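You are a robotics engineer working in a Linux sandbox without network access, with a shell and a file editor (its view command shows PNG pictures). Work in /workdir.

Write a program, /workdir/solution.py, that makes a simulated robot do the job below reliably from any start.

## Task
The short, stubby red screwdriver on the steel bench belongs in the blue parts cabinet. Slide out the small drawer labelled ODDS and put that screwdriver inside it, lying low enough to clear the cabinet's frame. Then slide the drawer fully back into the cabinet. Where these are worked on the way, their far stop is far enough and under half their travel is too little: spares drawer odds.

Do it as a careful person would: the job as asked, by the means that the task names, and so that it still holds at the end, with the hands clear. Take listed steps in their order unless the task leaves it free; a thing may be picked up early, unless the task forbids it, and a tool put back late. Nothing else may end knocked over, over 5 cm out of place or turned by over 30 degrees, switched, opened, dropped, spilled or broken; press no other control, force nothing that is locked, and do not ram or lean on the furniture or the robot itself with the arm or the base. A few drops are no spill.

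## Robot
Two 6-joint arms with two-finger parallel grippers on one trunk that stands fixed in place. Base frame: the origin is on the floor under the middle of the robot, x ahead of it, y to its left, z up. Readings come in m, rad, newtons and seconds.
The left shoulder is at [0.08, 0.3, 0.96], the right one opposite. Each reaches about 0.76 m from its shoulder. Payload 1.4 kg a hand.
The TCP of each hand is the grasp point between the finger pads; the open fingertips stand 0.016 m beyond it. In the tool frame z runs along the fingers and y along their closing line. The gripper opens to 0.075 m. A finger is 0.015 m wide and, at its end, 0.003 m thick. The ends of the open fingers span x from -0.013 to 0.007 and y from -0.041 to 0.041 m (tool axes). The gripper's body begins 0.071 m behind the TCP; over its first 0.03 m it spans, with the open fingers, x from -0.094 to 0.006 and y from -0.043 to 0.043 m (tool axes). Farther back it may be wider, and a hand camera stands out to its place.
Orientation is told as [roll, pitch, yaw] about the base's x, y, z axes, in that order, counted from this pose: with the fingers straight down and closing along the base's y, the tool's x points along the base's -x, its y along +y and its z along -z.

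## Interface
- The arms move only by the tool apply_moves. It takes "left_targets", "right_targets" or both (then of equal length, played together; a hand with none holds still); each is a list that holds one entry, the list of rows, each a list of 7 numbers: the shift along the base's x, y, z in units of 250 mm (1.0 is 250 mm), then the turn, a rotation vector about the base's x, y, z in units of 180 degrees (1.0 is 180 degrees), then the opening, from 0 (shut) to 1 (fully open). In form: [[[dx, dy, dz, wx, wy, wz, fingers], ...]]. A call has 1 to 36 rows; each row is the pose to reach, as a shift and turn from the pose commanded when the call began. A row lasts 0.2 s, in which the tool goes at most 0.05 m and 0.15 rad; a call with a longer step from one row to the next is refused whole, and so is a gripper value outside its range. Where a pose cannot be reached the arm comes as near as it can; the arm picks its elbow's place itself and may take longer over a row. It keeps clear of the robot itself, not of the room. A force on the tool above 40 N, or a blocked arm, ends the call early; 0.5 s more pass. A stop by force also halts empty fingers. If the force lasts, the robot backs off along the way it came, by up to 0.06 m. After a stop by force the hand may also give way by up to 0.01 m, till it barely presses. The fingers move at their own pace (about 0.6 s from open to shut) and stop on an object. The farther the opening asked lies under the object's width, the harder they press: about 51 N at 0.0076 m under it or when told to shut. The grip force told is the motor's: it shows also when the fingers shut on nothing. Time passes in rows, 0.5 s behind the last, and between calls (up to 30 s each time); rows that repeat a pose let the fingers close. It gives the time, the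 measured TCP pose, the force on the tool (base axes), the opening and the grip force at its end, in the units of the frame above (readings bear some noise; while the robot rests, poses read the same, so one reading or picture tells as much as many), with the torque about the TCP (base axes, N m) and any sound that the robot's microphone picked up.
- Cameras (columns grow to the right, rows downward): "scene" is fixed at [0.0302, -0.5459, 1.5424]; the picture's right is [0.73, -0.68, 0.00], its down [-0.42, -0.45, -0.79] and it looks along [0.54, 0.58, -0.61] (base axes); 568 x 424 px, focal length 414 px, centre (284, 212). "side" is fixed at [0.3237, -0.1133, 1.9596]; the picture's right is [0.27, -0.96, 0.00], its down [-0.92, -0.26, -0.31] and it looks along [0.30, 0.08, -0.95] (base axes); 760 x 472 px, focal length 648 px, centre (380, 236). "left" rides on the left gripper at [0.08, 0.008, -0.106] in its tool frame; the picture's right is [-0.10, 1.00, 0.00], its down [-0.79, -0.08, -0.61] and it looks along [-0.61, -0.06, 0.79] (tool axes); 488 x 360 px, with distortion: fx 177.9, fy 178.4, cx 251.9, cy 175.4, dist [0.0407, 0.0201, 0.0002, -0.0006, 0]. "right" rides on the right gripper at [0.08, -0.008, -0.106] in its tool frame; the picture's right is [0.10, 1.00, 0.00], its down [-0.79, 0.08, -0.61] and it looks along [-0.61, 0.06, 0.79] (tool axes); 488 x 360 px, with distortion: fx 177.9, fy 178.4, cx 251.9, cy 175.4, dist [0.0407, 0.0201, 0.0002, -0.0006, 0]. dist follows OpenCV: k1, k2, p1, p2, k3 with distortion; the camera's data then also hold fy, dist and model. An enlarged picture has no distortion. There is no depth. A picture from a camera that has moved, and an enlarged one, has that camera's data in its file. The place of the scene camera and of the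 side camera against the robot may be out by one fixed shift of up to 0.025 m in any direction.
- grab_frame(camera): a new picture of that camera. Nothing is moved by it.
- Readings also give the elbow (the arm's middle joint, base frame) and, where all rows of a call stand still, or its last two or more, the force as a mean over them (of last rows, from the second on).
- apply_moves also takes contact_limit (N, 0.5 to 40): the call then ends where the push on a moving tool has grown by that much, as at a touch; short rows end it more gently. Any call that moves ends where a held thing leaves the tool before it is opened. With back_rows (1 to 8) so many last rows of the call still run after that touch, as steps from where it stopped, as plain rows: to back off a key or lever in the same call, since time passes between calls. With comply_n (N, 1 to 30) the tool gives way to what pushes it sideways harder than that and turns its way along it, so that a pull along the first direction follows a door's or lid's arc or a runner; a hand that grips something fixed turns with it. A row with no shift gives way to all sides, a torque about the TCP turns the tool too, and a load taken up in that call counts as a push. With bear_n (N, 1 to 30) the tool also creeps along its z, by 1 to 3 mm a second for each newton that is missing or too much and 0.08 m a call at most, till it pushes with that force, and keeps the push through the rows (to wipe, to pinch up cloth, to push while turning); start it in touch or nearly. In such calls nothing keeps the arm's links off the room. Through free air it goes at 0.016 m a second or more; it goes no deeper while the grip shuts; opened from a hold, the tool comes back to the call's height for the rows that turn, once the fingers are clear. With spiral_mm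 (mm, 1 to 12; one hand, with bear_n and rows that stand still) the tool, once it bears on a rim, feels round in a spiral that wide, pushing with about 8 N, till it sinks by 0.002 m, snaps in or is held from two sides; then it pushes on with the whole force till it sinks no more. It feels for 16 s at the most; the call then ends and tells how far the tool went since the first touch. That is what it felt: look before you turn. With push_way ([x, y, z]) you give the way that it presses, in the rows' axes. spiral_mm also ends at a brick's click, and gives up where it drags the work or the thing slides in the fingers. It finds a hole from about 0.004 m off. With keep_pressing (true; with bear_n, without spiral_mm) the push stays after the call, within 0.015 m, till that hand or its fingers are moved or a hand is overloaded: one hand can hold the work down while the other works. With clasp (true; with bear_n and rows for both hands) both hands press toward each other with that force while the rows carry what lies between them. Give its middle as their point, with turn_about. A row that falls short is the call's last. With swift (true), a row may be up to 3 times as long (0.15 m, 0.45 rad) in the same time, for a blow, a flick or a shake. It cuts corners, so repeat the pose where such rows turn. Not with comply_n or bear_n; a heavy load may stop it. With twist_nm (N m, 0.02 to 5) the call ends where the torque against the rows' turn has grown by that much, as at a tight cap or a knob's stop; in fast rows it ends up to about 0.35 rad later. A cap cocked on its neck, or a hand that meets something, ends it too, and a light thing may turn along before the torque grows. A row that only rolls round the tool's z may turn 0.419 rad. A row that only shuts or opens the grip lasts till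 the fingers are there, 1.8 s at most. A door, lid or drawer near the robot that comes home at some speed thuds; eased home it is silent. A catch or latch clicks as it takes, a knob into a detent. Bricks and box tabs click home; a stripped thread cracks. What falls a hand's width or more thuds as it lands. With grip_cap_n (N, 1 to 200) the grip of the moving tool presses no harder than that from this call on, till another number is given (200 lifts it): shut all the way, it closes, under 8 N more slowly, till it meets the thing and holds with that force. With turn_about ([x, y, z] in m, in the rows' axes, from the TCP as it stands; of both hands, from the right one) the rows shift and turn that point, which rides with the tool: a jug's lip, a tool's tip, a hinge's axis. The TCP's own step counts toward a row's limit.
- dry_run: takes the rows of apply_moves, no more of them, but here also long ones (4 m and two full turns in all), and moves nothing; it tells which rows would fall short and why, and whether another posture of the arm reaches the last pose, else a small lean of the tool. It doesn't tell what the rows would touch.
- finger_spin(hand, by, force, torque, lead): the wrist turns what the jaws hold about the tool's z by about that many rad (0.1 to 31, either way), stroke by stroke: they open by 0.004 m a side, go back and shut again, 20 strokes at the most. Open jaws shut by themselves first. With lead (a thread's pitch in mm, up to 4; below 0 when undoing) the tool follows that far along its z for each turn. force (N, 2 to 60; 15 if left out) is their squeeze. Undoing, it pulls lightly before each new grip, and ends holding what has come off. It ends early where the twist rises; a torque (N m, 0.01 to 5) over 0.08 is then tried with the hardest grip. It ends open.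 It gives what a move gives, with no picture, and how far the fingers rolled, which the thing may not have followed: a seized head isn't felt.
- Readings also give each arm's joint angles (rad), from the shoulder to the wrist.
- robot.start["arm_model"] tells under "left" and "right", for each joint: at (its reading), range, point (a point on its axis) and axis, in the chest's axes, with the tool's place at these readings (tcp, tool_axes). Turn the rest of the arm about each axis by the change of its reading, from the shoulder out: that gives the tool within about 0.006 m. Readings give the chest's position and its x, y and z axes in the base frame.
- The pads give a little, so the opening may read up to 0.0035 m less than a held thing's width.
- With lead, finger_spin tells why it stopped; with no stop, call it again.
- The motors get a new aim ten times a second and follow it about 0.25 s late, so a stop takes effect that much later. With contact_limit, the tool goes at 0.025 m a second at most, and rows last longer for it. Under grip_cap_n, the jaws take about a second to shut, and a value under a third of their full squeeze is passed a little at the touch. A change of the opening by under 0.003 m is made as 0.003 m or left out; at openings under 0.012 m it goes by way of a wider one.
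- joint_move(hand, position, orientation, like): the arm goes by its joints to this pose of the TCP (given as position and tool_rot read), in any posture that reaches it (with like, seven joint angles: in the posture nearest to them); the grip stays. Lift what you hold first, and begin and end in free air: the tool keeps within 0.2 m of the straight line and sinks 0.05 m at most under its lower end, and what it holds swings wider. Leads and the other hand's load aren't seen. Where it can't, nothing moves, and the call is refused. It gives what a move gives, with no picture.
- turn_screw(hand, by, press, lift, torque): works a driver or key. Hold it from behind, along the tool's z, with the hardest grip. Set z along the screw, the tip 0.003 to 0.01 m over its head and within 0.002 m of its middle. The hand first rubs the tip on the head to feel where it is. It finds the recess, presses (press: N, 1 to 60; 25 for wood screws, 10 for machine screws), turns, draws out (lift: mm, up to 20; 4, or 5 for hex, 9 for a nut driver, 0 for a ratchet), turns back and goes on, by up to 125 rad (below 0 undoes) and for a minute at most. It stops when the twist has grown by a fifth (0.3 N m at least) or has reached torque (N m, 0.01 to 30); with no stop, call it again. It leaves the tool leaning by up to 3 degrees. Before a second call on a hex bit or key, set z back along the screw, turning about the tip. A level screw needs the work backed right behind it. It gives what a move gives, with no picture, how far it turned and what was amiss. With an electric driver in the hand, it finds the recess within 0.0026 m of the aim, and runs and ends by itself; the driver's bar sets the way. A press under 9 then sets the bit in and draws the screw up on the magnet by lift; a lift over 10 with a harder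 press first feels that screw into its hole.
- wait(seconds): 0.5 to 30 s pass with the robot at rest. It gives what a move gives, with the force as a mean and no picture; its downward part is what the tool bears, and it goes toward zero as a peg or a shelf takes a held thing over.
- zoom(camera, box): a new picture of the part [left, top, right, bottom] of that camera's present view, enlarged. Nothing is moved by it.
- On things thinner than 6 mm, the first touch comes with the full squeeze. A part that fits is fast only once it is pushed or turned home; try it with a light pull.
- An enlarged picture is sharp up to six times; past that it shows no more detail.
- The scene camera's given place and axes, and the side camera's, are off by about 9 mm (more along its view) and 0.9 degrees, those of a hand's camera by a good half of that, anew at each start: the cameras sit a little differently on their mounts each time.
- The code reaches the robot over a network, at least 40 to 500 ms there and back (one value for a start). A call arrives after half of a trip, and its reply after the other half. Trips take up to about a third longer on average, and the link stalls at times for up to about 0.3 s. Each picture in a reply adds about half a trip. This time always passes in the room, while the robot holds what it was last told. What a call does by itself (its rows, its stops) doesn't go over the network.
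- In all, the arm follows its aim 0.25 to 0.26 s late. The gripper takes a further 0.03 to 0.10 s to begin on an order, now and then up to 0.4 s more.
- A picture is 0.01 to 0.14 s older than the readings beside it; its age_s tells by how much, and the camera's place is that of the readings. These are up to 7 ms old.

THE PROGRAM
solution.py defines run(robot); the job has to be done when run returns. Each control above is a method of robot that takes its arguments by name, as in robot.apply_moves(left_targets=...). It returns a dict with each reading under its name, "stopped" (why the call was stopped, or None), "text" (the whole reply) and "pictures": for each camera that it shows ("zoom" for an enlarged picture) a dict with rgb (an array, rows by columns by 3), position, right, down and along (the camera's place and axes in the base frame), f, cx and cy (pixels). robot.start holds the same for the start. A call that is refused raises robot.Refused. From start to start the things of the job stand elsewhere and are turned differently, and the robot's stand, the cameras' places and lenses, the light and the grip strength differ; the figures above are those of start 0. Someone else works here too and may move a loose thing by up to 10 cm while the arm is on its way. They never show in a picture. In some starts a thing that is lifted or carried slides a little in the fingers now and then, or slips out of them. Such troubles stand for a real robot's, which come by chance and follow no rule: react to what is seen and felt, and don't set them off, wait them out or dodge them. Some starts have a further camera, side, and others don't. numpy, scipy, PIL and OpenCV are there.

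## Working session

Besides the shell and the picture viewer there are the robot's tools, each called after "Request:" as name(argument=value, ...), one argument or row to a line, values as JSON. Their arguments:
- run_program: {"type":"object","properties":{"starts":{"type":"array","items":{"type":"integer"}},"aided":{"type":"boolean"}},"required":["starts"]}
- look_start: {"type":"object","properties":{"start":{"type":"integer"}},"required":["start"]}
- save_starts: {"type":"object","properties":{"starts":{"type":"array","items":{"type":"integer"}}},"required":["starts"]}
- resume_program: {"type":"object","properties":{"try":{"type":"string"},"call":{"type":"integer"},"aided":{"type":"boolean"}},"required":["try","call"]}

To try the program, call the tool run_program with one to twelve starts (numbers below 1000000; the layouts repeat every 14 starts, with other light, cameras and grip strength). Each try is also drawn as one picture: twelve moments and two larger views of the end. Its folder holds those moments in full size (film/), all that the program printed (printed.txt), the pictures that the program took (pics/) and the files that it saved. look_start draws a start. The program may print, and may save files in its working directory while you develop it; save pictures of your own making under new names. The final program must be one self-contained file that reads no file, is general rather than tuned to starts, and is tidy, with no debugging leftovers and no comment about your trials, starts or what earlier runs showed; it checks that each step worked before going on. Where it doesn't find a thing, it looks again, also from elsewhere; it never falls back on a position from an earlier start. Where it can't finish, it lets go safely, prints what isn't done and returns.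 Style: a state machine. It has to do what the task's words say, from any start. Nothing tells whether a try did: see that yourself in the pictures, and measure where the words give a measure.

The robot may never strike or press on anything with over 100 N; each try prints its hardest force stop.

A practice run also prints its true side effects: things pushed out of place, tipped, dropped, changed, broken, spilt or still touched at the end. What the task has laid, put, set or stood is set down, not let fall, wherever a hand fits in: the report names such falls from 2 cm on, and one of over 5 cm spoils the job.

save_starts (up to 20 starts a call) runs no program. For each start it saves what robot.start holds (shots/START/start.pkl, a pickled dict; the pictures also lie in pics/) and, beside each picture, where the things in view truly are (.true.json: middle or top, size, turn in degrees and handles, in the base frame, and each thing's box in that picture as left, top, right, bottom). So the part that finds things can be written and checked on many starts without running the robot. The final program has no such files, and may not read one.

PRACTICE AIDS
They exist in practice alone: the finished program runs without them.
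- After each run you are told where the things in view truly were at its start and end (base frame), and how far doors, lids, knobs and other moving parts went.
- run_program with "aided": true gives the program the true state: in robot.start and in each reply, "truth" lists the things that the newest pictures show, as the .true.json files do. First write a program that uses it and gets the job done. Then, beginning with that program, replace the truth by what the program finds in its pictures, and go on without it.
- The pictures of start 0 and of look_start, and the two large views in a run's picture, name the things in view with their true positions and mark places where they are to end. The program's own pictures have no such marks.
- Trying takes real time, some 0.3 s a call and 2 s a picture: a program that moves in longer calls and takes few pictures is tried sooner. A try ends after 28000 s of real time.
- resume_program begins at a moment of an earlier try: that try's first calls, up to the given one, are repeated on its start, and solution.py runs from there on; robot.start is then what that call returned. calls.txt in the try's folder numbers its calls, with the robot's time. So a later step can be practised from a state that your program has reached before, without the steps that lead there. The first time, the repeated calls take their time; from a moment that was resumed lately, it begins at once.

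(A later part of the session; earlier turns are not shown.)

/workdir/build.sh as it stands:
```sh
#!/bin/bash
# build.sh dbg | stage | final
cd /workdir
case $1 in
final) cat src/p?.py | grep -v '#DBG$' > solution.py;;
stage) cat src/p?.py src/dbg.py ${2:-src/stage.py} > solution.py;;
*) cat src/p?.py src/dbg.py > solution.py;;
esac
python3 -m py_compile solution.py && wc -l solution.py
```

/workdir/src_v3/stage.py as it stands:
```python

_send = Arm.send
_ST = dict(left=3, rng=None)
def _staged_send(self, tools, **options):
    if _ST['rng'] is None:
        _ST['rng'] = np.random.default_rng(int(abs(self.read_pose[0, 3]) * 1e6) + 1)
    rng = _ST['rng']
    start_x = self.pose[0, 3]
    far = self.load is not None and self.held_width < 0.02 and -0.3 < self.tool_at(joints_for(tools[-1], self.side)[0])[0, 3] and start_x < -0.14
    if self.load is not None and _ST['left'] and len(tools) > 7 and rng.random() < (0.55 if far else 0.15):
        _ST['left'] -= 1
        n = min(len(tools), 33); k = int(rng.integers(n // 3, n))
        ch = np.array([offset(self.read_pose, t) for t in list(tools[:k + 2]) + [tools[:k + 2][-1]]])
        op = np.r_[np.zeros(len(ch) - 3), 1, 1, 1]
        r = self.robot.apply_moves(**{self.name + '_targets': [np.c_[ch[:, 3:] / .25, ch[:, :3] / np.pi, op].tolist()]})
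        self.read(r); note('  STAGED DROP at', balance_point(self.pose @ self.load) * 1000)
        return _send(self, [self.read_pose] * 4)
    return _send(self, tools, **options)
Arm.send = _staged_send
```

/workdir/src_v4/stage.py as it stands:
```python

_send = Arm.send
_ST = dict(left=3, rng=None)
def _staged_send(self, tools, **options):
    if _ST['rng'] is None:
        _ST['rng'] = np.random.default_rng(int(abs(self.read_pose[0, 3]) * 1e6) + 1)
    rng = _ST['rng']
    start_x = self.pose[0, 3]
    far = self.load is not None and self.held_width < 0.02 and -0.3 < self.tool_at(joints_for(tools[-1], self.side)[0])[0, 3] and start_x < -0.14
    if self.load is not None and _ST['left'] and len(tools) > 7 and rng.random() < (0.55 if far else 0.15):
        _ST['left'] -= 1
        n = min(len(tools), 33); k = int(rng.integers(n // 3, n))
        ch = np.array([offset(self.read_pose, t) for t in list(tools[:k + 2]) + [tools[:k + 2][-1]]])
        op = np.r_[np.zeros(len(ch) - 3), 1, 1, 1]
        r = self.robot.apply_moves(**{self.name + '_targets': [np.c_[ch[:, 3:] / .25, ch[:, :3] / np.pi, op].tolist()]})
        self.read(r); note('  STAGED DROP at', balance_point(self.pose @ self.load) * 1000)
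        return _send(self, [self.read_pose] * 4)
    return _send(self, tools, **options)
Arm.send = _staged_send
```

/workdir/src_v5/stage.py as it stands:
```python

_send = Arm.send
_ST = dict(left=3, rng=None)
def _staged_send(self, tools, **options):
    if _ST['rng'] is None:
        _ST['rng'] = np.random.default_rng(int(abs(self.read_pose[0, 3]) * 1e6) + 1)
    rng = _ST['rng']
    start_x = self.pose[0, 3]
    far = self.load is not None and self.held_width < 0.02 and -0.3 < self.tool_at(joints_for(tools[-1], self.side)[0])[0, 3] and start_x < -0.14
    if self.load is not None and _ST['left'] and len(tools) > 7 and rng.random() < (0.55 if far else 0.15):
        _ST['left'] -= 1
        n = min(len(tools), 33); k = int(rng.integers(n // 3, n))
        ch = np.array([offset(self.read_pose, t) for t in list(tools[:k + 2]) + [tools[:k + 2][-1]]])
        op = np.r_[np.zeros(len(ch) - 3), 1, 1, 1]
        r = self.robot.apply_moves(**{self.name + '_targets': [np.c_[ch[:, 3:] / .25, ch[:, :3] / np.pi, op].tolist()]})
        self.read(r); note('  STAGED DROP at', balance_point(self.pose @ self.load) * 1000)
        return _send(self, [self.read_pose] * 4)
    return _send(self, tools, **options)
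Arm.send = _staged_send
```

```bash
cd /workdir && python3 sm.py 018 | grep -v '^   ' | cut -c1-330; ./build.sh final; rm -rf src_v5; cp -r src src_v5; grep -c -E "note\(|trace|keep\(|snap|overlay|DBG|truth|open\(|pickle" solution.py; awk 'length>120' solution.py | wc -l; sed -n '/    def check_drawer/,/    # Looking/p' solution.py
```

```text
018_start189 SOGPCXrCX mnt [0.64 0.85] sight [0.71 0.73 0.74] load [0.67 0.57] drop [0.011] gap [0.007] in [0.4  0.41] op [ 1.249e+02 -0.000e+00  1.249e+02  1.000e-01] rt 0.0 Fmax 18 inn 8 grip [0.005]
018_start192 SOGPCXrCXrCXrCXrCX mnt [0.59 0.62] sight [0.56 0.72 0.73] load [0.71 0.54] drop [0.011] gap [0.007] in [0.55 0.55 0.55 0.56 0.55] op [125.2  -0.4 125.1  -0.4 124.9  -0.4 124.8  -0.2 124.7  -0.4] rt 0.0 Fmax 19 inn 6 grip [0.005]
1505 solution.py
0
0
    def check_drawer(self):
        """Makes sure that the screwdriver is in the drawer, and sees how it lies."""
        if self.room.opening < WIDE_OPEN:
            self.work_drawer(TRAVEL)
        if not self.look_into_drawer():
            raise Trouble('the screwdriver is not in the drawer')
        return self.shut_drawer

    def shut_drawer(self):
        """Pushes the drawer home. That may lay a leaning screwdriver flat, but it takes a new look to know."""
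        self.work_drawer(0)
        if self.room.opening > AJAR:
            raise Trouble(f'the drawer is still {self.room.opening * 1000:.0f} mm out')
        if self.stowed and not self.lies_low:
            raise Trouble('the screwdriver has not been seen to lie flat')
        self.done = self.stowed
        return None if self.done else self.choose

    def recover(self):
        """Frees the hand after a step went wrong and takes the job up again."""
        self.let_go()
        if not self.stowed:
            return self.choose
        return self.shut_drawer if self.lies_low else self.check_drawer

    def finish(self):
        """Leaves the hands clear and says how far the job got."""
        try:
            if not self.done:
                self.let_go()
            self.use(None)
        except self.failures as trouble:
            print(f'finish: {trouble}')
        undone = [text for text, done in (('the screwdriver is not in the ODDS drawer', self.stowed),
                                          ('the screwdriver may not lie flat', self.lies_low or not self.stowed),
                                          ('the drawer is not shut', self.room.opening <= AJAR)) if not done]
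        if undone:
            print(f'Not done: {" and ".join(undone)}.')
        else:
            print('Done: the screwdriver lies flat in the ODDS drawer, and the drawer is shut.')

    # Looking
```

```bash
cd /workdir; sha1sum solution.py
```

```text
316f07c5981a8db12e6083b321dbaac3b013ea4d  solution.py
```

Request:
run_program(
  starts=[400,401,402,403,404,405,406,407,408,409,410,411],
)

```text
start 400: the program ran to its end; ended at 182 s after 123 calls; force stops 0; side effects: none; picture: runs/019_start400/film.png
truly, at the start (base frame, m): spares drawer odds middle [0.873, -0.133, 0.984], slid to 0.0 (shut 0.0, open 0.125); stubby screwdriver middle [0.468, 0.069, 0.896], turned 79.0 degrees; cross screwdriver middle [0.5, -0.246, 0.895], turned 20.0 degrees; rinse nozzle middle [0.55, -0.17, 0.89], turned 132.0 degrees; parts drawer middle [0.538, -0.39, 0.758], slid to 0.0 (shut 0.0, open 0.384); tool drawer middle [0.538, 0.15, 0.758], slid to 0.0 (shut 0.0, open 0.384)
truly, at the end (base frame, m): spares drawer odds middle [0.872, -0.133, 0.984], slid to 0.0004 (shut 0.0, open 0.125); stubby screwdriver middle [0.909, -0.138, 0.979], turned 38.0 degrees; cross screwdriver middle [0.5, -0.246, 0.895], turned 20.0 degrees; rinse nozzle middle [0.55, -0.17, 0.89], turned 132.0 degrees; parts drawer middle [0.538, -0.39, 0.758], slid to 0.0 (shut 0.0, open 0.384); tool drawer middle [0.538, 0.15, 0.758], slid to 0.0 (shut 0.0, open 0.384)
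truly, parts that move: spares drawer odds slides from 0 (shut) to 125 (open) mm: 0 at the start, 0 to 125 on the way, 0.4 at the end; parts drawer slides from 0 (shut) to 384 (open) mm: 0 at the start, 0 to 0 on the way, 0 at the end; tool drawer slides from 0 (shut) to 384 (open) mm: 0 at the start, 0 to 0 on the way, 0 at the end; spares drawer washers slides from 0 (shut) to 125 (open) mm: 0 at the start, 0 to 0 on the way, 0 at the end; spares drawer springs slides from 0 (shut) to 125 (open) mm: 0 at the start, 0 to 0 on the way, 0 at the end; spares drawer pins slides from 0 (shut) to 125 (open) mm: 0 at the start, 0 to 0 on the way, 0 at the end; spares drawer feet slides from 0 (shut) to 125 (open) mm: 0 at the start, 0 to 0 on the way, 0 at the end; spares drawer ties slides from 0 (shut) to 125 (open) mm: 0 at the start, 0 to 0 on the way, 0 at the end
Done: the screwdriver lies flat in the ODDS drawer, and the drawer is shut.

start 401: the program ran to its end; ended at 226 s after 136 calls; force stops 0; side effects: none; picture: runs/019_start401/film.png
truly, at the start (base frame, m): spares drawer odds middle [0.823, 0.018, 0.984], slid to 0.0 (shut 0.0, open 0.125); stubby screwdriver middle [0.543, 0.072, 0.896], turned -151.0 degrees; cross screwdriver middle [0.491, -0.22, 0.895], turned 20.0 degrees; tool drawer middle [0.488, 0.3, 0.758], slid to 0.0 (shut 0.0, open 0.384); parts drawer middle [0.488, -0.24, 0.758], slid to 0.0 (shut 0.0, open 0.384); rinse nozzle middle [0.5, -0.02, 0.89], turned 132.0 degrees
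truly, at the end (base frame, m): spares drawer odds middle [0.823, 0.018, 0.984], slid to 0.0 (shut 0.0, open 0.125); stubby screwdriver middle [0.848, 0.016, 0.983], turned -20.0 degrees; cross screwdriver middle [0.491, -0.22, 0.895], turned 20.0 degrees; tool drawer middle [0.488, 0.3, 0.758], slid to 0.0 (shut 0.0, open 0.384); parts drawer middle [0.488, -0.24, 0.758], slid to 0.0 (shut 0.0, open 0.384); rinse nozzle middle [0.5, -0.02, 0.89], turned 132.0 degrees
truly, parts that move: spares drawer odds slides from 0 (shut) to 125 (open) mm: 0 at the start, 0 to 125 on the way, 0 at the end; tool drawer slides from 0 (shut) to 384 (open) mm: 0 at the start, 0 to 0 on the way, 0 at the end; parts drawer slides from 0 (shut) to 384 (open) mm: 0 at the start, 0 to 0 on the way, 0 at the end; spares drawer lamps slides from 0 (shut) to 125 (open) mm: 0 at the start, 0 to 0 on the way, 0 at the end; spares drawer tape slides from 0 (shut) to 125 (open) mm: 0 at the start, 0 to 0 on the way, 0 at the end; spares drawer springs slides from 0 (shut) to 125 (open) mm: 0 at the start, 0 to 0 on the way, 0 at the end; spares drawer o-rings slides from 0 (shut) to 125 (open) mm: 0 at the start, 0 to 0 on the way, 0 at the end; spares drawer ties slides from 0 (shut) to 125 (open) mm: 0 at the start, 0 to 0 on the way, 0 at the end
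Done: the screwdriver lies flat in the ODDS drawer, and the drawer is shut.

start 402: the program ran to its end; ended at 195 s after 109 calls; force stops 0; side effects: none; picture: runs/019_start402/film.png
truly, at the start (base frame, m): spares drawer odds middle [0.873, -0.133, 0.984], slid to 0.0 (shut 0.0, open 0.125); stubby screwdriver middle [0.496, -0.079, 0.896], turned 24.0 degrees; cross screwdriver middle [0.5, -0.407, 0.895], turned 20.0 degrees; rinse nozzle middle [0.55, -0.17, 0.89], turned 132.0 degrees; parts drawer middle [0.538, -0.39, 0.758], slid to 0.0 (shut 0.0, open 0.384); tool drawer middle [0.538, 0.15, 0.758], slid to 0.0 (shut 0.0, open 0.384)
truly, at the end (base frame, m): spares drawer odds middle [0.872, -0.133, 0.984], slid to 0.0004 (shut 0.0, open 0.125); stubby screwdriver middle [0.894, -0.128, 0.983], turned 11.0 degrees; cross screwdriver middle [0.5, -0.407, 0.895], turned 20.0 degrees; rinse nozzle middle [0.55, -0.17, 0.89], turned 132.0 degrees; parts drawer middle [0.538, -0.39, 0.758], slid to 0.0 (shut 0.0, open 0.384); tool drawer middle [0.538, 0.15, 0.758], slid to 0.0 (shut 0.0, open 0.384)
truly, parts that move: spares drawer odds slides from 0 (shut) to 125 (open) mm: 0 at the start, 0 to 125 on the way, 0.4 at the end; parts drawer slides from 0 (shut) to 384 (open) mm: 0 at the start, 0 to 0 on the way, 0 at the end; tool drawer slides from 0 (shut) to 384 (open) mm: 0 at the start, 0 to 0 on the way, 0 at the end; spares drawer washers slides from 0 (shut) to 125 (open) mm: 0 at the start, 0 to 0 on the way, 0 at the end; spares drawer springs slides from 0 (shut) to 125 (open) mm: 0 at the start, 0 to 0 on the way, 0 at the end; spares drawer pins slides from 0 (shut) to 125 (open) mm: 0 at the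 start, 0 to 0 on the way, 0 at the end; spares drawer feet slides from 0 (shut) to 125 (open) mm: 0 at the start, 0 to 0 on the way, 0 at the end; spares drawer ties slides from 0 (shut) to 125 (open) mm: 0 at the start, 0 to 0 on the way, 0 at the end
Done: the screwdriver lies flat in the ODDS drawer, and the drawer is shut.

start 403: the program ran to its end; ended at 174 s after 119 calls; force stops 0; side effects: none; picture: runs/019_start403/film.png
truly, at the start (base frame, m): spares drawer odds middle [0.873, -0.133, 0.984], slid to 0.0 (shut 0.0, open 0.125); stubby screwdriver middle [0.569, -0.022, 0.896], turned 19.0 degrees; cross screwdriver middle [0.5, -0.32, 0.895], turned 20.0 degrees; rinse nozzle middle [0.55, -0.17, 0.89], turned 132.0 degrees; parts drawer middle [0.538, -0.39, 0.758], slid to 0.0 (shut 0.0, open 0.384); tool drawer middle [0.538, 0.15, 0.758], slid to 0.0 (shut 0.0, open 0.384)
truly, at the end (base frame, m): spares drawer odds middle [0.873, -0.133, 0.984], slid to 0.0002 (shut 0.0, open 0.125); stubby screwdriver middle [0.889, -0.115, 0.983], turned 23.0 degrees; cross screwdriver middle [0.5, -0.32, 0.895], turned 20.0 degrees; rinse nozzle middle [0.55, -0.17, 0.89], turned 132.0 degrees; parts drawer middle [0.538, -0.39, 0.758], slid to 0.0 (shut 0.0, open 0.384); tool drawer middle [0.538, 0.15, 0.758], slid to 0.0 (shut 0.0, open 0.384)
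truly, parts that move: spares drawer odds slides from 0 (shut) to 125 (open) mm: 0 at the start, 0 to 125 on the way, 0.2 at the end; parts drawer slides from 0 (shut) to 384 (open) mm: 0 at the start, 0 to 0 on the way, 0 at the end; tool drawer slides from 0 (shut) to 384 (open) mm: 0 at the start, 0 to 0 on the way, 0 at the end; spares drawer washers slides from 0 (shut) to 125 (open) mm: 0 at the start, 0 to 0 on the way, 0 at the end; spares drawer springs slides from 0 (shut) to 125 (open) mm: 0 at the start, 0 to 0 on the way, 0 at the end; spares drawer pins slides from 0 (shut) to 125 (open) mm: 0 at the start, 0 to 0 on the way, 0 at the end; spares drawer feet slides from 0 (shut) to 125 (open) mm: 0 at the start, 0 to 0 on the way, 0 at the end; spares drawer ties slides from 0 (shut) to 125 (open) mm: 0 at the start, 0 to 0 on the way, 0 at the end
Done: the screwdriver lies flat in the ODDS drawer, and the drawer is shut.

start 404: the program ran to its end; ended at 242 s after 149 calls; force stops 0; side effects: none; picture: runs/019_start404/film.png
truly, at the start (base frame, m): spares drawer odds middle [0.873, -0.133, 0.984], slid to 0.0 (shut 0.0, open 0.125); stubby screwdriver middle [0.493, 0.142, 0.896], turned 177.0 degrees; cross screwdriver middle [0.5, -0.3, 0.895], turned 20.0 degrees; rinse nozzle middle [0.55, -0.17, 0.89], turned 132.0 degrees; parts drawer middle [0.538, -0.39, 0.758], slid to 0.0 (shut 0.0, open 0.384); tool drawer middle [0.538, 0.15, 0.758], slid to 0.0 (shut 0.0, open 0.384)
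truly, at the end (base frame, m): spares drawer odds middle [0.872, -0.133, 0.984], slid to 0.0004 (shut 0.0, open 0.125); stubby screwdriver middle [0.89, -0.124, 0.983], turned 14.0 degrees; cross screwdriver middle [0.5, -0.3, 0.895], turned 20.0 degrees; rinse nozzle middle [0.55, -0.17, 0.89], turned 132.0 degrees; parts drawer middle [0.538, -0.39, 0.758], slid to 0.0 (shut 0.0, open 0.384)
truly, parts that move: spares drawer odds slides from 0 (shut) to 125 (open) mm: 0 at the start, 0 to 125 on the way, 0.4 at the end; parts drawer slides from 0 (shut) to 384 (open) mm: 0 at the start, 0 to 0 on the way, 0 at the end; tool drawer slides from 0 (shut) to 384 (open) mm: 0 at the start, 0 to 0 on the way, 0 at the end; spares drawer washers slides from 0 (shut) to 125 (open) mm: 0 at the start, 0 to 0 on the way, 0 at the end; spares drawer springs slides from 0 (shut) to 125 (open) mm: 0 at the start, 0 to 0 on the way, 0 at the end; spares drawer feet slides from 0 (shut) to 125 (open) mm: 0 at the start, 0 to 0 on the way, 0 at the end; spares drawer pins slides from 0 (shut) to 125 (open) mm: 0 at the start, 0 to 0 on the way, 0 at the end; spares drawer knobs slides from 0 (shut) to 125 (open) mm: 0 at the start, 0 to 0 on the way, 0 at the end
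Done: the screwdriver lies flat in the ODDS drawer, and the drawer is shut.

start 405: the program ran to its end; ended at 208 s after 144 calls; force stops 0; side effects: none; picture: runs/019_start405/film.png
truly, at the start (base frame, m): spares drawer odds middle [0.873, -0.133, 0.984], slid to 0.0 (shut 0.0, open 0.125); stubby screwdriver middle [0.632, 0.007, 0.896], turned 29.0 degrees; cross screwdriver middle [0.5, -0.272, 0.895], turned 20.0 degrees; rinse nozzle middle [0.55, -0.17, 0.89], turned 132.0 degrees; parts drawer middle [0.538, -0.39, 0.758], slid to 0.0 (shut 0.0, open 0.384); tool drawer middle [0.538, 0.15, 0.758], slid to 0.0 (shut 0.0, open 0.384)
truly, at the end (base frame, m): spares drawer odds middle [0.873, -0.133, 0.984], slid to 0.0001 (shut 0.0, open 0.125); stubby screwdriver middle [0.891, -0.118, 0.983], turned 15.0 degrees; cross screwdriver middle [0.5, -0.272, 0.895], turned 20.0 degrees; rinse nozzle middle [0.55, -0.17, 0.89], turned 132.0 degrees; parts drawer middle [0.538, -0.39, 0.758], slid to 0.0 (shut 0.0, open 0.384); tool drawer middle [0.538, 0.15, 0.758], slid to 0.0 (shut 0.0, open 0.384)
truly, parts that move: spares drawer odds slides from 0 (shut) to 125 (open) mm: 0 at the start, 0 to 125 on the way, 0.1 at the end; parts drawer slides from 0 (shut) to 384 (open) mm: 0 at the start, 0 to 0 on the way, 0 at the end; tool drawer slides from 0 (shut) to 384 (open) mm: 0 at the start, 0 to 0 on the way, 0 at the end; spares drawer washers slides from 0 (shut) to 125 (open) mm: 0 at the start, 0 to 0 on the way, 0 at the end; spares drawer springs slides from 0 (shut) to 125 (open) mm: 0 at the start, 0 to 0 on the way, 0 at the end; spares drawer pins slides from 0 (shut) to 125 (open) mm: 0 at the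 start, 0 to 0 on the way, 0 at the end; spares drawer feet slides from 0 (shut) to 125 (open) mm: 0 at the start, 0 to 0 on the way, 0 at the end; spares drawer ties slides from 0 (shut) to 125 (open) mm: 0 at the start, 0 to 0 on the way, 0 at the end
Done: the screwdriver lies flat in the ODDS drawer, and the drawer is shut.

start 406: the program ran to its end; ended at 225 s after 146 calls; force stops 0; side effects: none; picture: runs/019_start406/film.png
truly, at the start (base frame, m): spares drawer odds middle [0.823, -0.183, 0.984], slid to 0.0 (shut 0.0, open 0.125); stubby screwdriver middle [0.565, 0.058, 0.896], turned 152.0 degrees; rinse nozzle middle [0.5, -0.22, 0.89], turned 132.0 degrees; cross screwdriver middle [0.526, -0.42, 0.895], turned 20.0 degrees; parts drawer middle [0.488, -0.44, 0.758], slid to 0.0 (shut 0.0, open 0.384); tool drawer middle [0.488, 0.1, 0.758], slid to 0.0 (shut 0.0, open 0.384)
truly, at the end (base frame, m): spares drawer odds middle [0.823, -0.183, 0.984], slid to -0.0 (shut 0.0, open 0.125); stubby screwdriver middle [0.832, -0.167, 0.983], turned 27.0 degrees; cross screwdriver middle [0.526, -0.42, 0.895], turned 20.0 degrees; rinse nozzle middle [0.5, -0.22, 0.89], turned 132.0 degrees; parts drawer middle [0.488, -0.44, 0.758], slid to 0.0 (shut 0.0, open 0.384)
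truly, parts that move: spares drawer odds slides from 0 (shut) to 125 (open) mm: 0 at the start, 0 to 125 on the way, -0 at the end; parts drawer slides from 0 (shut) to 384 (open) mm: 0 at the start, 0 to 0 on the way, 0 at the end; tool drawer slides from 0 (shut) to 384 (open) mm: 0 at the start, 0 to 0 on the way, 0 at the end; spares drawer washers slides from 0 (shut) to 125 (open) mm: 0 at the start, 0 to 0 on the way, 0 at the end; spares drawer feet slides from 0 (shut) to 125 (open) mm: 0 at the start, 0 to 0 on the way, 0 at the end; spares drawer pins slides from 0 (shut) to 125 (open) mm: 0 at the start, 0 to 0 on the way, 0 at the end; spares drawer nuts slides from 0 (shut) to 125 (open) mm: 0 at the start, 0 to 0 on the way, 0 at the end; spares drawer springs slides from 0 (shut) to 125 (open) mm: 0 at the start, 0 to 0 on the way, 0 at the end
Done: the screwdriver lies flat in the ODDS drawer, and the drawer is shut.

start 407: the program ran to its end; ended at 251 s after 151 calls; force stops 0; side effects: none; picture: runs/019_start407/film.png
truly, at the start (base frame, m): spares drawer odds middle [0.823, 0.018, 0.984], slid to 0.0 (shut 0.0, open 0.125); stubby screwdriver middle [0.588, 0.057, 0.896], turned -57.0 degrees; cross screwdriver middle [0.45, -0.286, 0.895], turned 20.0 degrees; tool drawer middle [0.488, 0.3, 0.758], slid to 0.0 (shut 0.0, open 0.384); parts drawer middle [0.488, -0.24, 0.758], slid to 0.0 (shut 0.0, open 0.384); rinse nozzle middle [0.5, -0.02, 0.89], turned 132.0 degrees; squeegee middle [0.71, -0.396, 0.892], turned -70.0 degrees
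truly, at the end (base frame, m): spares drawer odds middle [0.823, 0.018, 0.984], slid to 0.0002 (shut 0.0, open 0.125); stubby screwdriver middle [0.848, 0.017, 0.981], turned -31.0 degrees; cross screwdriver middle [0.45, -0.286, 0.895], turned 20.0 degrees; tool drawer middle [0.488, 0.3, 0.758], slid to 0.0 (shut 0.0, open 0.384); parts drawer middle [0.488, -0.24, 0.758], slid to 0.0 (shut 0.0, open 0.384); rinse nozzle middle [0.5, -0.02, 0.89], turned 132.0 degrees
truly, parts that move: spares drawer odds slides from 0 (shut) to 125 (open) mm: 0 at the start, 0 to 125 on the way, 0.2 at the end; tool drawer slides from 0 (shut) to 384 (open) mm: 0 at the start, 0 to 0 on the way, 0 at the end; parts drawer slides from 0 (shut) to 384 (open) mm: 0 at the start, 0 to 0 on the way, 0 at the end; spares drawer lamps slides from 0 (shut) to 125 (open) mm: 0 at the start, 0 to 0 on the way, 0 at the end; spares drawer tape slides from 0 (shut) to 125 (open) mm: 0 at the start, 0 to 0 on the way, 0 at the end; spares drawer springs slides from 0 (shut) to 125 (open) mm: 0 at the start, 0 to 0 on the way, 0 at the end; spares drawer ties slides from 0 (shut) to 125 (open) mm: 0 at the start, 0 to 0 on the way, 0 at the end; spares drawer o-rings slides from 0 (shut) to 125 (open) mm: 0 at the start, 0 to 0 on the way, 0 at the end
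Done: the screwdriver lies flat in the ODDS drawer, and the drawer is shut.

start 408: the program ran to its end; ended at 235 s after 150 calls; force stops 0; side effects: none; picture: runs/019_start408/film.png
truly, at the start (base frame, m): spares drawer odds middle [0.823, 0.018, 0.984], slid to 0.0 (shut 0.0, open 0.125); stubby screwdriver middle [0.559, 0.139, 0.896], turned -68.0 degrees; cross screwdriver middle [0.52, -0.22, 0.895], turned 20.0 degrees; tool drawer middle [0.488, 0.3, 0.758], slid to 0.0 (shut 0.0, open 0.384); parts drawer middle [0.488, -0.24, 0.758], slid to 0.0 (shut 0.0, open 0.384); rinse nozzle middle [0.5, -0.02, 0.89], turned 132.0 degrees
truly, at the end (base frame, m): spares drawer odds middle [0.822, 0.018, 0.984], slid to 0.0002 (shut 0.0, open 0.125); stubby screwdriver middle [0.838, 0.004, 0.983], turned -29.0 degrees; cross screwdriver middle [0.52, -0.22, 0.895], turned 20.0 degrees; tool drawer middle [0.488, 0.3, 0.758], slid to 0.0 (shut 0.0, open 0.384); parts drawer middle [0.488, -0.24, 0.758], slid to 0.0 (shut 0.0, open 0.384); rinse nozzle middle [0.5, -0.02, 0.89], turned 132.0 degrees
truly, parts that move: spares drawer odds slides from 0 (shut) to 125 (open) mm: 0 at the start, 0 to 125 on the way, 0.2 at the end; tool drawer slides from 0 (shut) to 384 (open) mm: 0 at the start, 0 to 0 on the way, 0 at the end; parts drawer slides from 0 (shut) to 384 (open) mm: 0 at the start, 0 to 0 on the way, 0 at the end; spares drawer lamps slides from 0 (shut) to 125 (open) mm: 0 at the start, 0 to 0 on the way, 0 at the end; spares drawer tape slides from 0 (shut) to 125 (open) mm: 0 at the start, 0 to 0 on the way, 0 at the end; spares drawer o-rings slides from 0 (shut) to 125 (open) mm: 0 at the start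, 0 to 0 on the way, 0 at the end; spares drawer springs slides from 0 (shut) to 125 (open) mm: 0 at the start, 0 to 0 on the way, 0 at the end; spares drawer ties slides from 0 (shut) to 125 (open) mm: 0 at the start, 0 to 0 on the way, 0 at the end
Done: the screwdriver lies flat in the ODDS drawer, and the drawer is shut.

start 409: the program ran to its end; ended at 222 s after 142 calls; force stops 0; side effects: none; picture: runs/019_start409/film.png
truly, at the start (base frame, m): spares drawer odds middle [0.873, -0.133, 0.984], slid to 0.0 (shut 0.0, open 0.125); stubby screwdriver middle [0.631, -0.073, 0.896], turned 37.0 degrees; cross screwdriver middle [0.5, -0.301, 0.895], turned 20.0 degrees; rinse nozzle middle [0.55, -0.17, 0.89], turned 132.0 degrees; parts drawer middle [0.538, -0.39, 0.758], slid to 0.0 (shut 0.0, open 0.384); tool drawer middle [0.538, 0.15, 0.758], slid to 0.0 (shut 0.0, open 0.384)
truly, at the end (base frame, m): spares drawer odds middle [0.872, -0.133, 0.984], slid to 0.0004 (shut 0.0, open 0.125); stubby screwdriver middle [0.894, -0.11, 0.983], turned 23.0 degrees; cross screwdriver middle [0.5, -0.301, 0.895], turned 20.0 degrees; rinse nozzle middle [0.55, -0.17, 0.89], turned 132.0 degrees; parts drawer middle [0.538, -0.39, 0.758], slid to 0.0 (shut 0.0, open 0.384); tool drawer middle [0.538, 0.15, 0.758], slid to 0.0 (shut 0.0, open 0.384)
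truly, parts that move: spares drawer odds slides from 0 (shut) to 125 (open) mm: 0 at the start, 0 to 125 on the way, 0.4 at the end; parts drawer slides from 0 (shut) to 384 (open) mm: 0 at the start, 0 to 0 on the way, 0 at the end; tool drawer slides from 0 (shut) to 384 (open) mm: 0 at the start, 0 to 0 on the way, 0 at the end; spares drawer washers slides from 0 (shut) to 125 (open) mm: 0 at the start, 0 to 0 on the way, 0 at the end; spares drawer pins slides from 0 (shut) to 125 (open) mm: 0 at the start, 0 to 0 on the way, 0 at the end; spares drawer springs slides from 0 (shut) to 125 (open) mm: 0 at the start, 0 to 0 on the way, 0 at the end; spares drawer ties slides from 0 (shut) to 125 (open) mm: 0 at the start, 0 to 0 on the way, 0 at the end; spares drawer feet slides from 0 (shut) to 125 (open) mm: 0 at the start, 0 to 0 on the way, 0 at the end
Done: the screwdriver lies flat in the ODDS drawer, and the drawer is shut.

start 410: the program ran to its end; ended at 207 s after 146 calls; force stops 0; side effects: none; picture: runs/019_start410/film.png
truly, at the start (base frame, m): spares drawer odds middle [0.823, 0.018, 0.984], slid to 0.0 (shut 0.0, open 0.125); stubby screwdriver middle [0.635, 0.187, 0.896], turned -17.0 degrees; cross screwdriver middle [0.45, -0.18, 0.895], turned 20.0 degrees; tool drawer middle [0.488, 0.3, 0.758], slid to 0.0 (shut 0.0, open 0.384); parts drawer middle [0.488, -0.24, 0.758], slid to 0.0 (shut 0.0, open 0.384); rinse nozzle middle [0.5, -0.02, 0.89], turned 132.0 degrees; squeegee middle [0.71, -0.29, 0.892], turned -70.0 degrees
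truly, at the end (base frame, m): spares drawer odds middle [0.822, 0.018, 0.984], slid to 0.0004 (shut 0.0, open 0.125); stubby screwdriver middle [0.848, 0.016, 0.981], turned -32.0 degrees; cross screwdriver middle [0.45, -0.18, 0.895], turned 20.0 degrees; tool drawer middle [0.488, 0.3, 0.758], slid to 0.0 (shut 0.0, open 0.384); parts drawer middle [0.488, -0.24, 0.758], slid to 0.0 (shut 0.0, open 0.384); rinse nozzle middle [0.5, -0.02, 0.89], turned 132.0 degrees
truly, parts that move: spares drawer odds slides from 0 (shut) to 125 (open) mm: 0 at the start, 0 to 125 on the way, 0.4 at the end; tool drawer slides from 0 (shut) to 384 (open) mm: 0 at the start, 0 to 0 on the way, 0 at the end; parts drawer slides from 0 (shut) to 384 (open) mm: 0 at the start, 0 to 0 on the way, 0 at the end; spares drawer lamps slides from 0 (shut) to 125 (open) mm: 0 at the start, 0 to 0 on the way, 0 at the end; spares drawer tape slides from 0 (shut) to 125 (open) mm: 0 at the start, 0 to 0 on the way, 0 at the end; spares drawer o-rings slides from 0 (shut) to 125 (open) mm: 0 at the start, 0 to 0 on the way, 0 at the end; spares drawer springs slides from 0 (shut) to 125 (open) mm: 0 at the start, 0 to 0 on the way, 0 at the end; spares drawer ties slides from 0 (shut) to 125 (open) mm: 0 at the start, 0 to 0 on the way, 0 at the end
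Done: the screwdriver lies flat in the ODDS drawer, and the drawer is shut.

start 411: the program ran to its end; ended at 262 s after 168 calls; force stops 0; side effects: none; picture: runs/019_start411/film.png
truly, at the start (base frame, m): spares drawer odds middle [0.873, -0.133, 0.984], slid to 0.0 (shut 0.0, open 0.125); stubby screwdriver middle [0.479, -0.015, 0.896], turned -99.0 degrees; spares drawer odds top [0.87, -0.132, 0.966], turned -90.0 degrees; cross screwdriver middle [0.5, -0.465, 0.895], turned 20.0 degrees; rinse nozzle middle [0.55, -0.17, 0.89], turned 132.0 degrees; parts drawer middle [0.538, -0.39, 0.758], slid to 0.0 (shut 0.0, open 0.384); tool drawer middle [0.538, 0.15, 0.758], slid to 0.0 (shut 0.0, open 0.384)
truly, at the end (base frame, m): spares drawer odds middle [0.873, -0.133, 0.984], slid to 0.0001 (shut 0.0, open 0.125); stubby screwdriver middle [0.888, -0.123, 0.983], turned 17.0 degrees; spares drawer odds top [0.87, -0.132, 0.966], turned -90.0 degrees; cross screwdriver middle [0.5, -0.465, 0.895], turned 20.0 degrees; rinse nozzle middle [0.55, -0.17, 0.89], turned 132.0 degrees; parts drawer middle [0.538, -0.39, 0.758], slid to 0.0 (shut 0.0, open 0.384)
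truly, parts that move: spares drawer odds slides from 0 (shut) to 125 (open) mm: 0 at the start, 0 to 125 on the way, 0.1 at the end; parts drawer slides from 0 (shut) to 384 (open) mm: 0 at the start, 0 to 0 on the way, 0 at the end; tool drawer slides from 0 (shut) to 384 (open) mm: 0 at the start, 0 to 0 on the way, 0 at the end; spares drawer washers slides from 0 (shut) to 125 (open) mm: 0 at the start, 0 to 0 on the way, 0 at the end; spares drawer springs slides from 0 (shut) to 125 (open) mm: 0 at the start, 0 to 0 on the way, 0 at the end; spares drawer pins slides from 0 (shut) to 125 (open) mm: 0 at the start, 0 to 0 on the way, 0 at the end; spares drawer ties slides from 0 (shut) to 125 (open) mm: 0 at the start, 0 to 0 on the way, 0 at the end; spares drawer seals slides from 0 (shut) to 125 (open) mm: 0 at the start, 0 to 0 on the way, 0 at the end
Done: the screwdriver lies flat in the ODDS drawer, and the drawer is shut.
```

```bash
cd /workdir && sha1sum solution.py && wc -l solution.py && python3 -m py_compile solution.py && echo compiles && grep -nE "open\(|imread|imwrite|np\.load|pickle|truth" solution.py | head; ls runs | tail -15; for d in runs/019_*; do echo "== $d"; tail -n 3 $d/printed.txt; done
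```

```text
316f07c5981a8db12e6083b321dbaac3b013ea4d  solution.py
1505 solution.py
compiles
017_start176
018_start189
018_start192
019_start400
019_start401
019_start402
019_start403
019_start404
019_start405
019_start406
019_start407
019_start408
019_start409
019_start410
019_start411
== runs/019_start400
Done: the screwdriver lies flat in the ODDS drawer, and the drawer is shut.
== runs/019_start401
Done: the screwdriver lies flat in the ODDS drawer, and the drawer is shut.
== runs/019_start402
Done: the screwdriver lies flat in the ODDS drawer, and the drawer is shut.
== runs/019_start403
Done: the screwdriver lies flat in the ODDS drawer, and the drawer is shut.
== runs/019_start404
Done: the screwdriver lies flat in the ODDS drawer, and the drawer is shut.
== runs/019_start405
Done: the screwdriver lies flat in the ODDS drawer, and the drawer is shut.
== runs/019_start406
Done: the screwdriver lies flat in the ODDS drawer, and the drawer is shut.
== runs/019_start407
Done: the screwdriver lies flat in the ODDS drawer, and the drawer is shut.
== runs/019_start408
Done: the screwdriver lies flat in the ODDS drawer, and the drawer is shut.
== runs/019_start409
Done: the screwdriver lies flat in the ODDS drawer, and the drawer is shut.
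== runs/019_start410
Done: the screwdriver lies flat in the ODDS drawer, and the drawer is shut.
== runs/019_start411
Done: the screwdriver lies flat in the ODDS drawer, and the drawer is shut.
```

View /workdir/runs/019_start411/film.png

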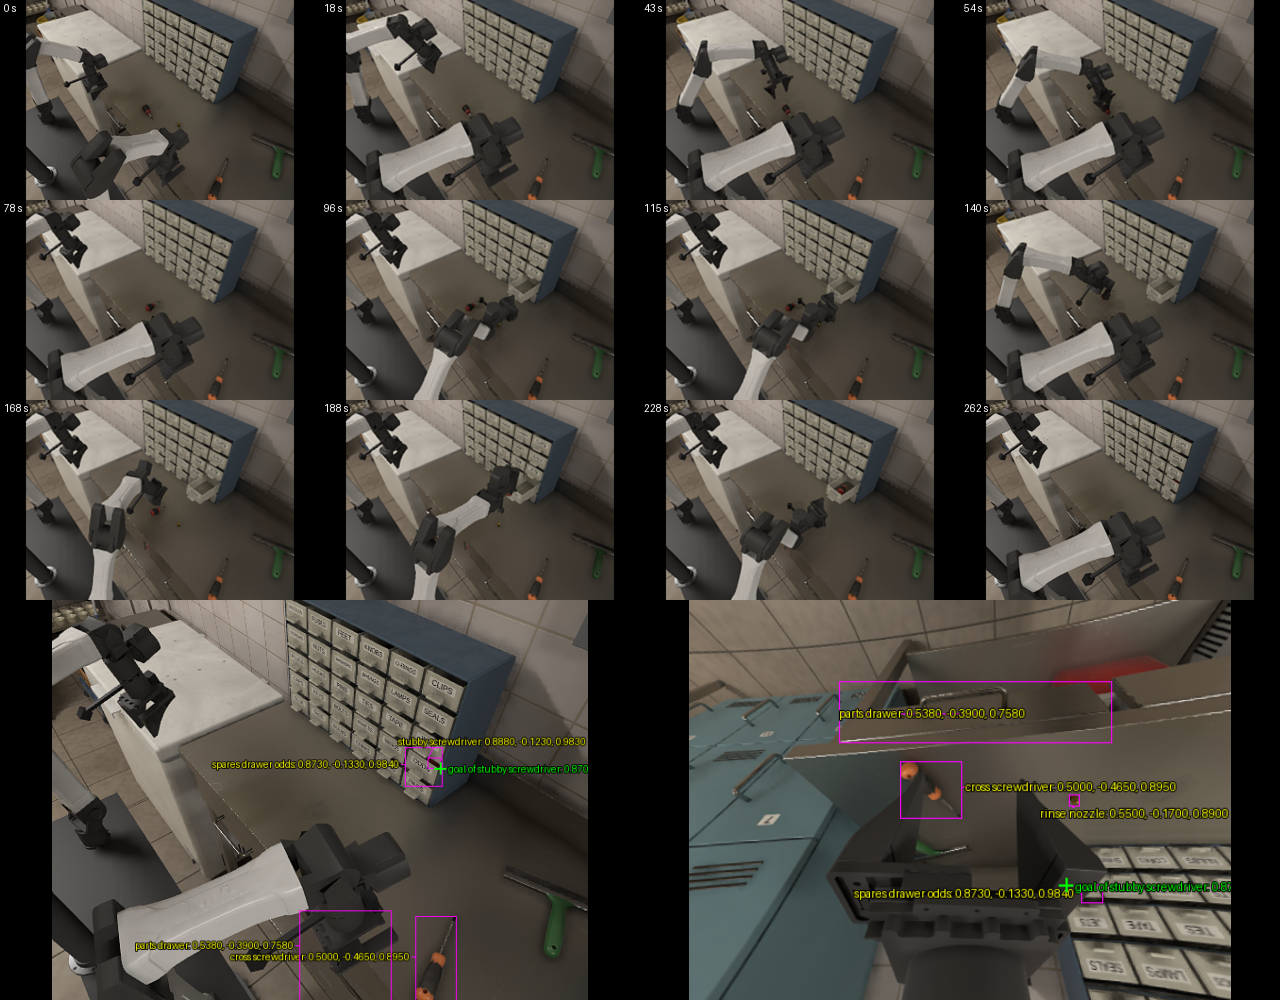

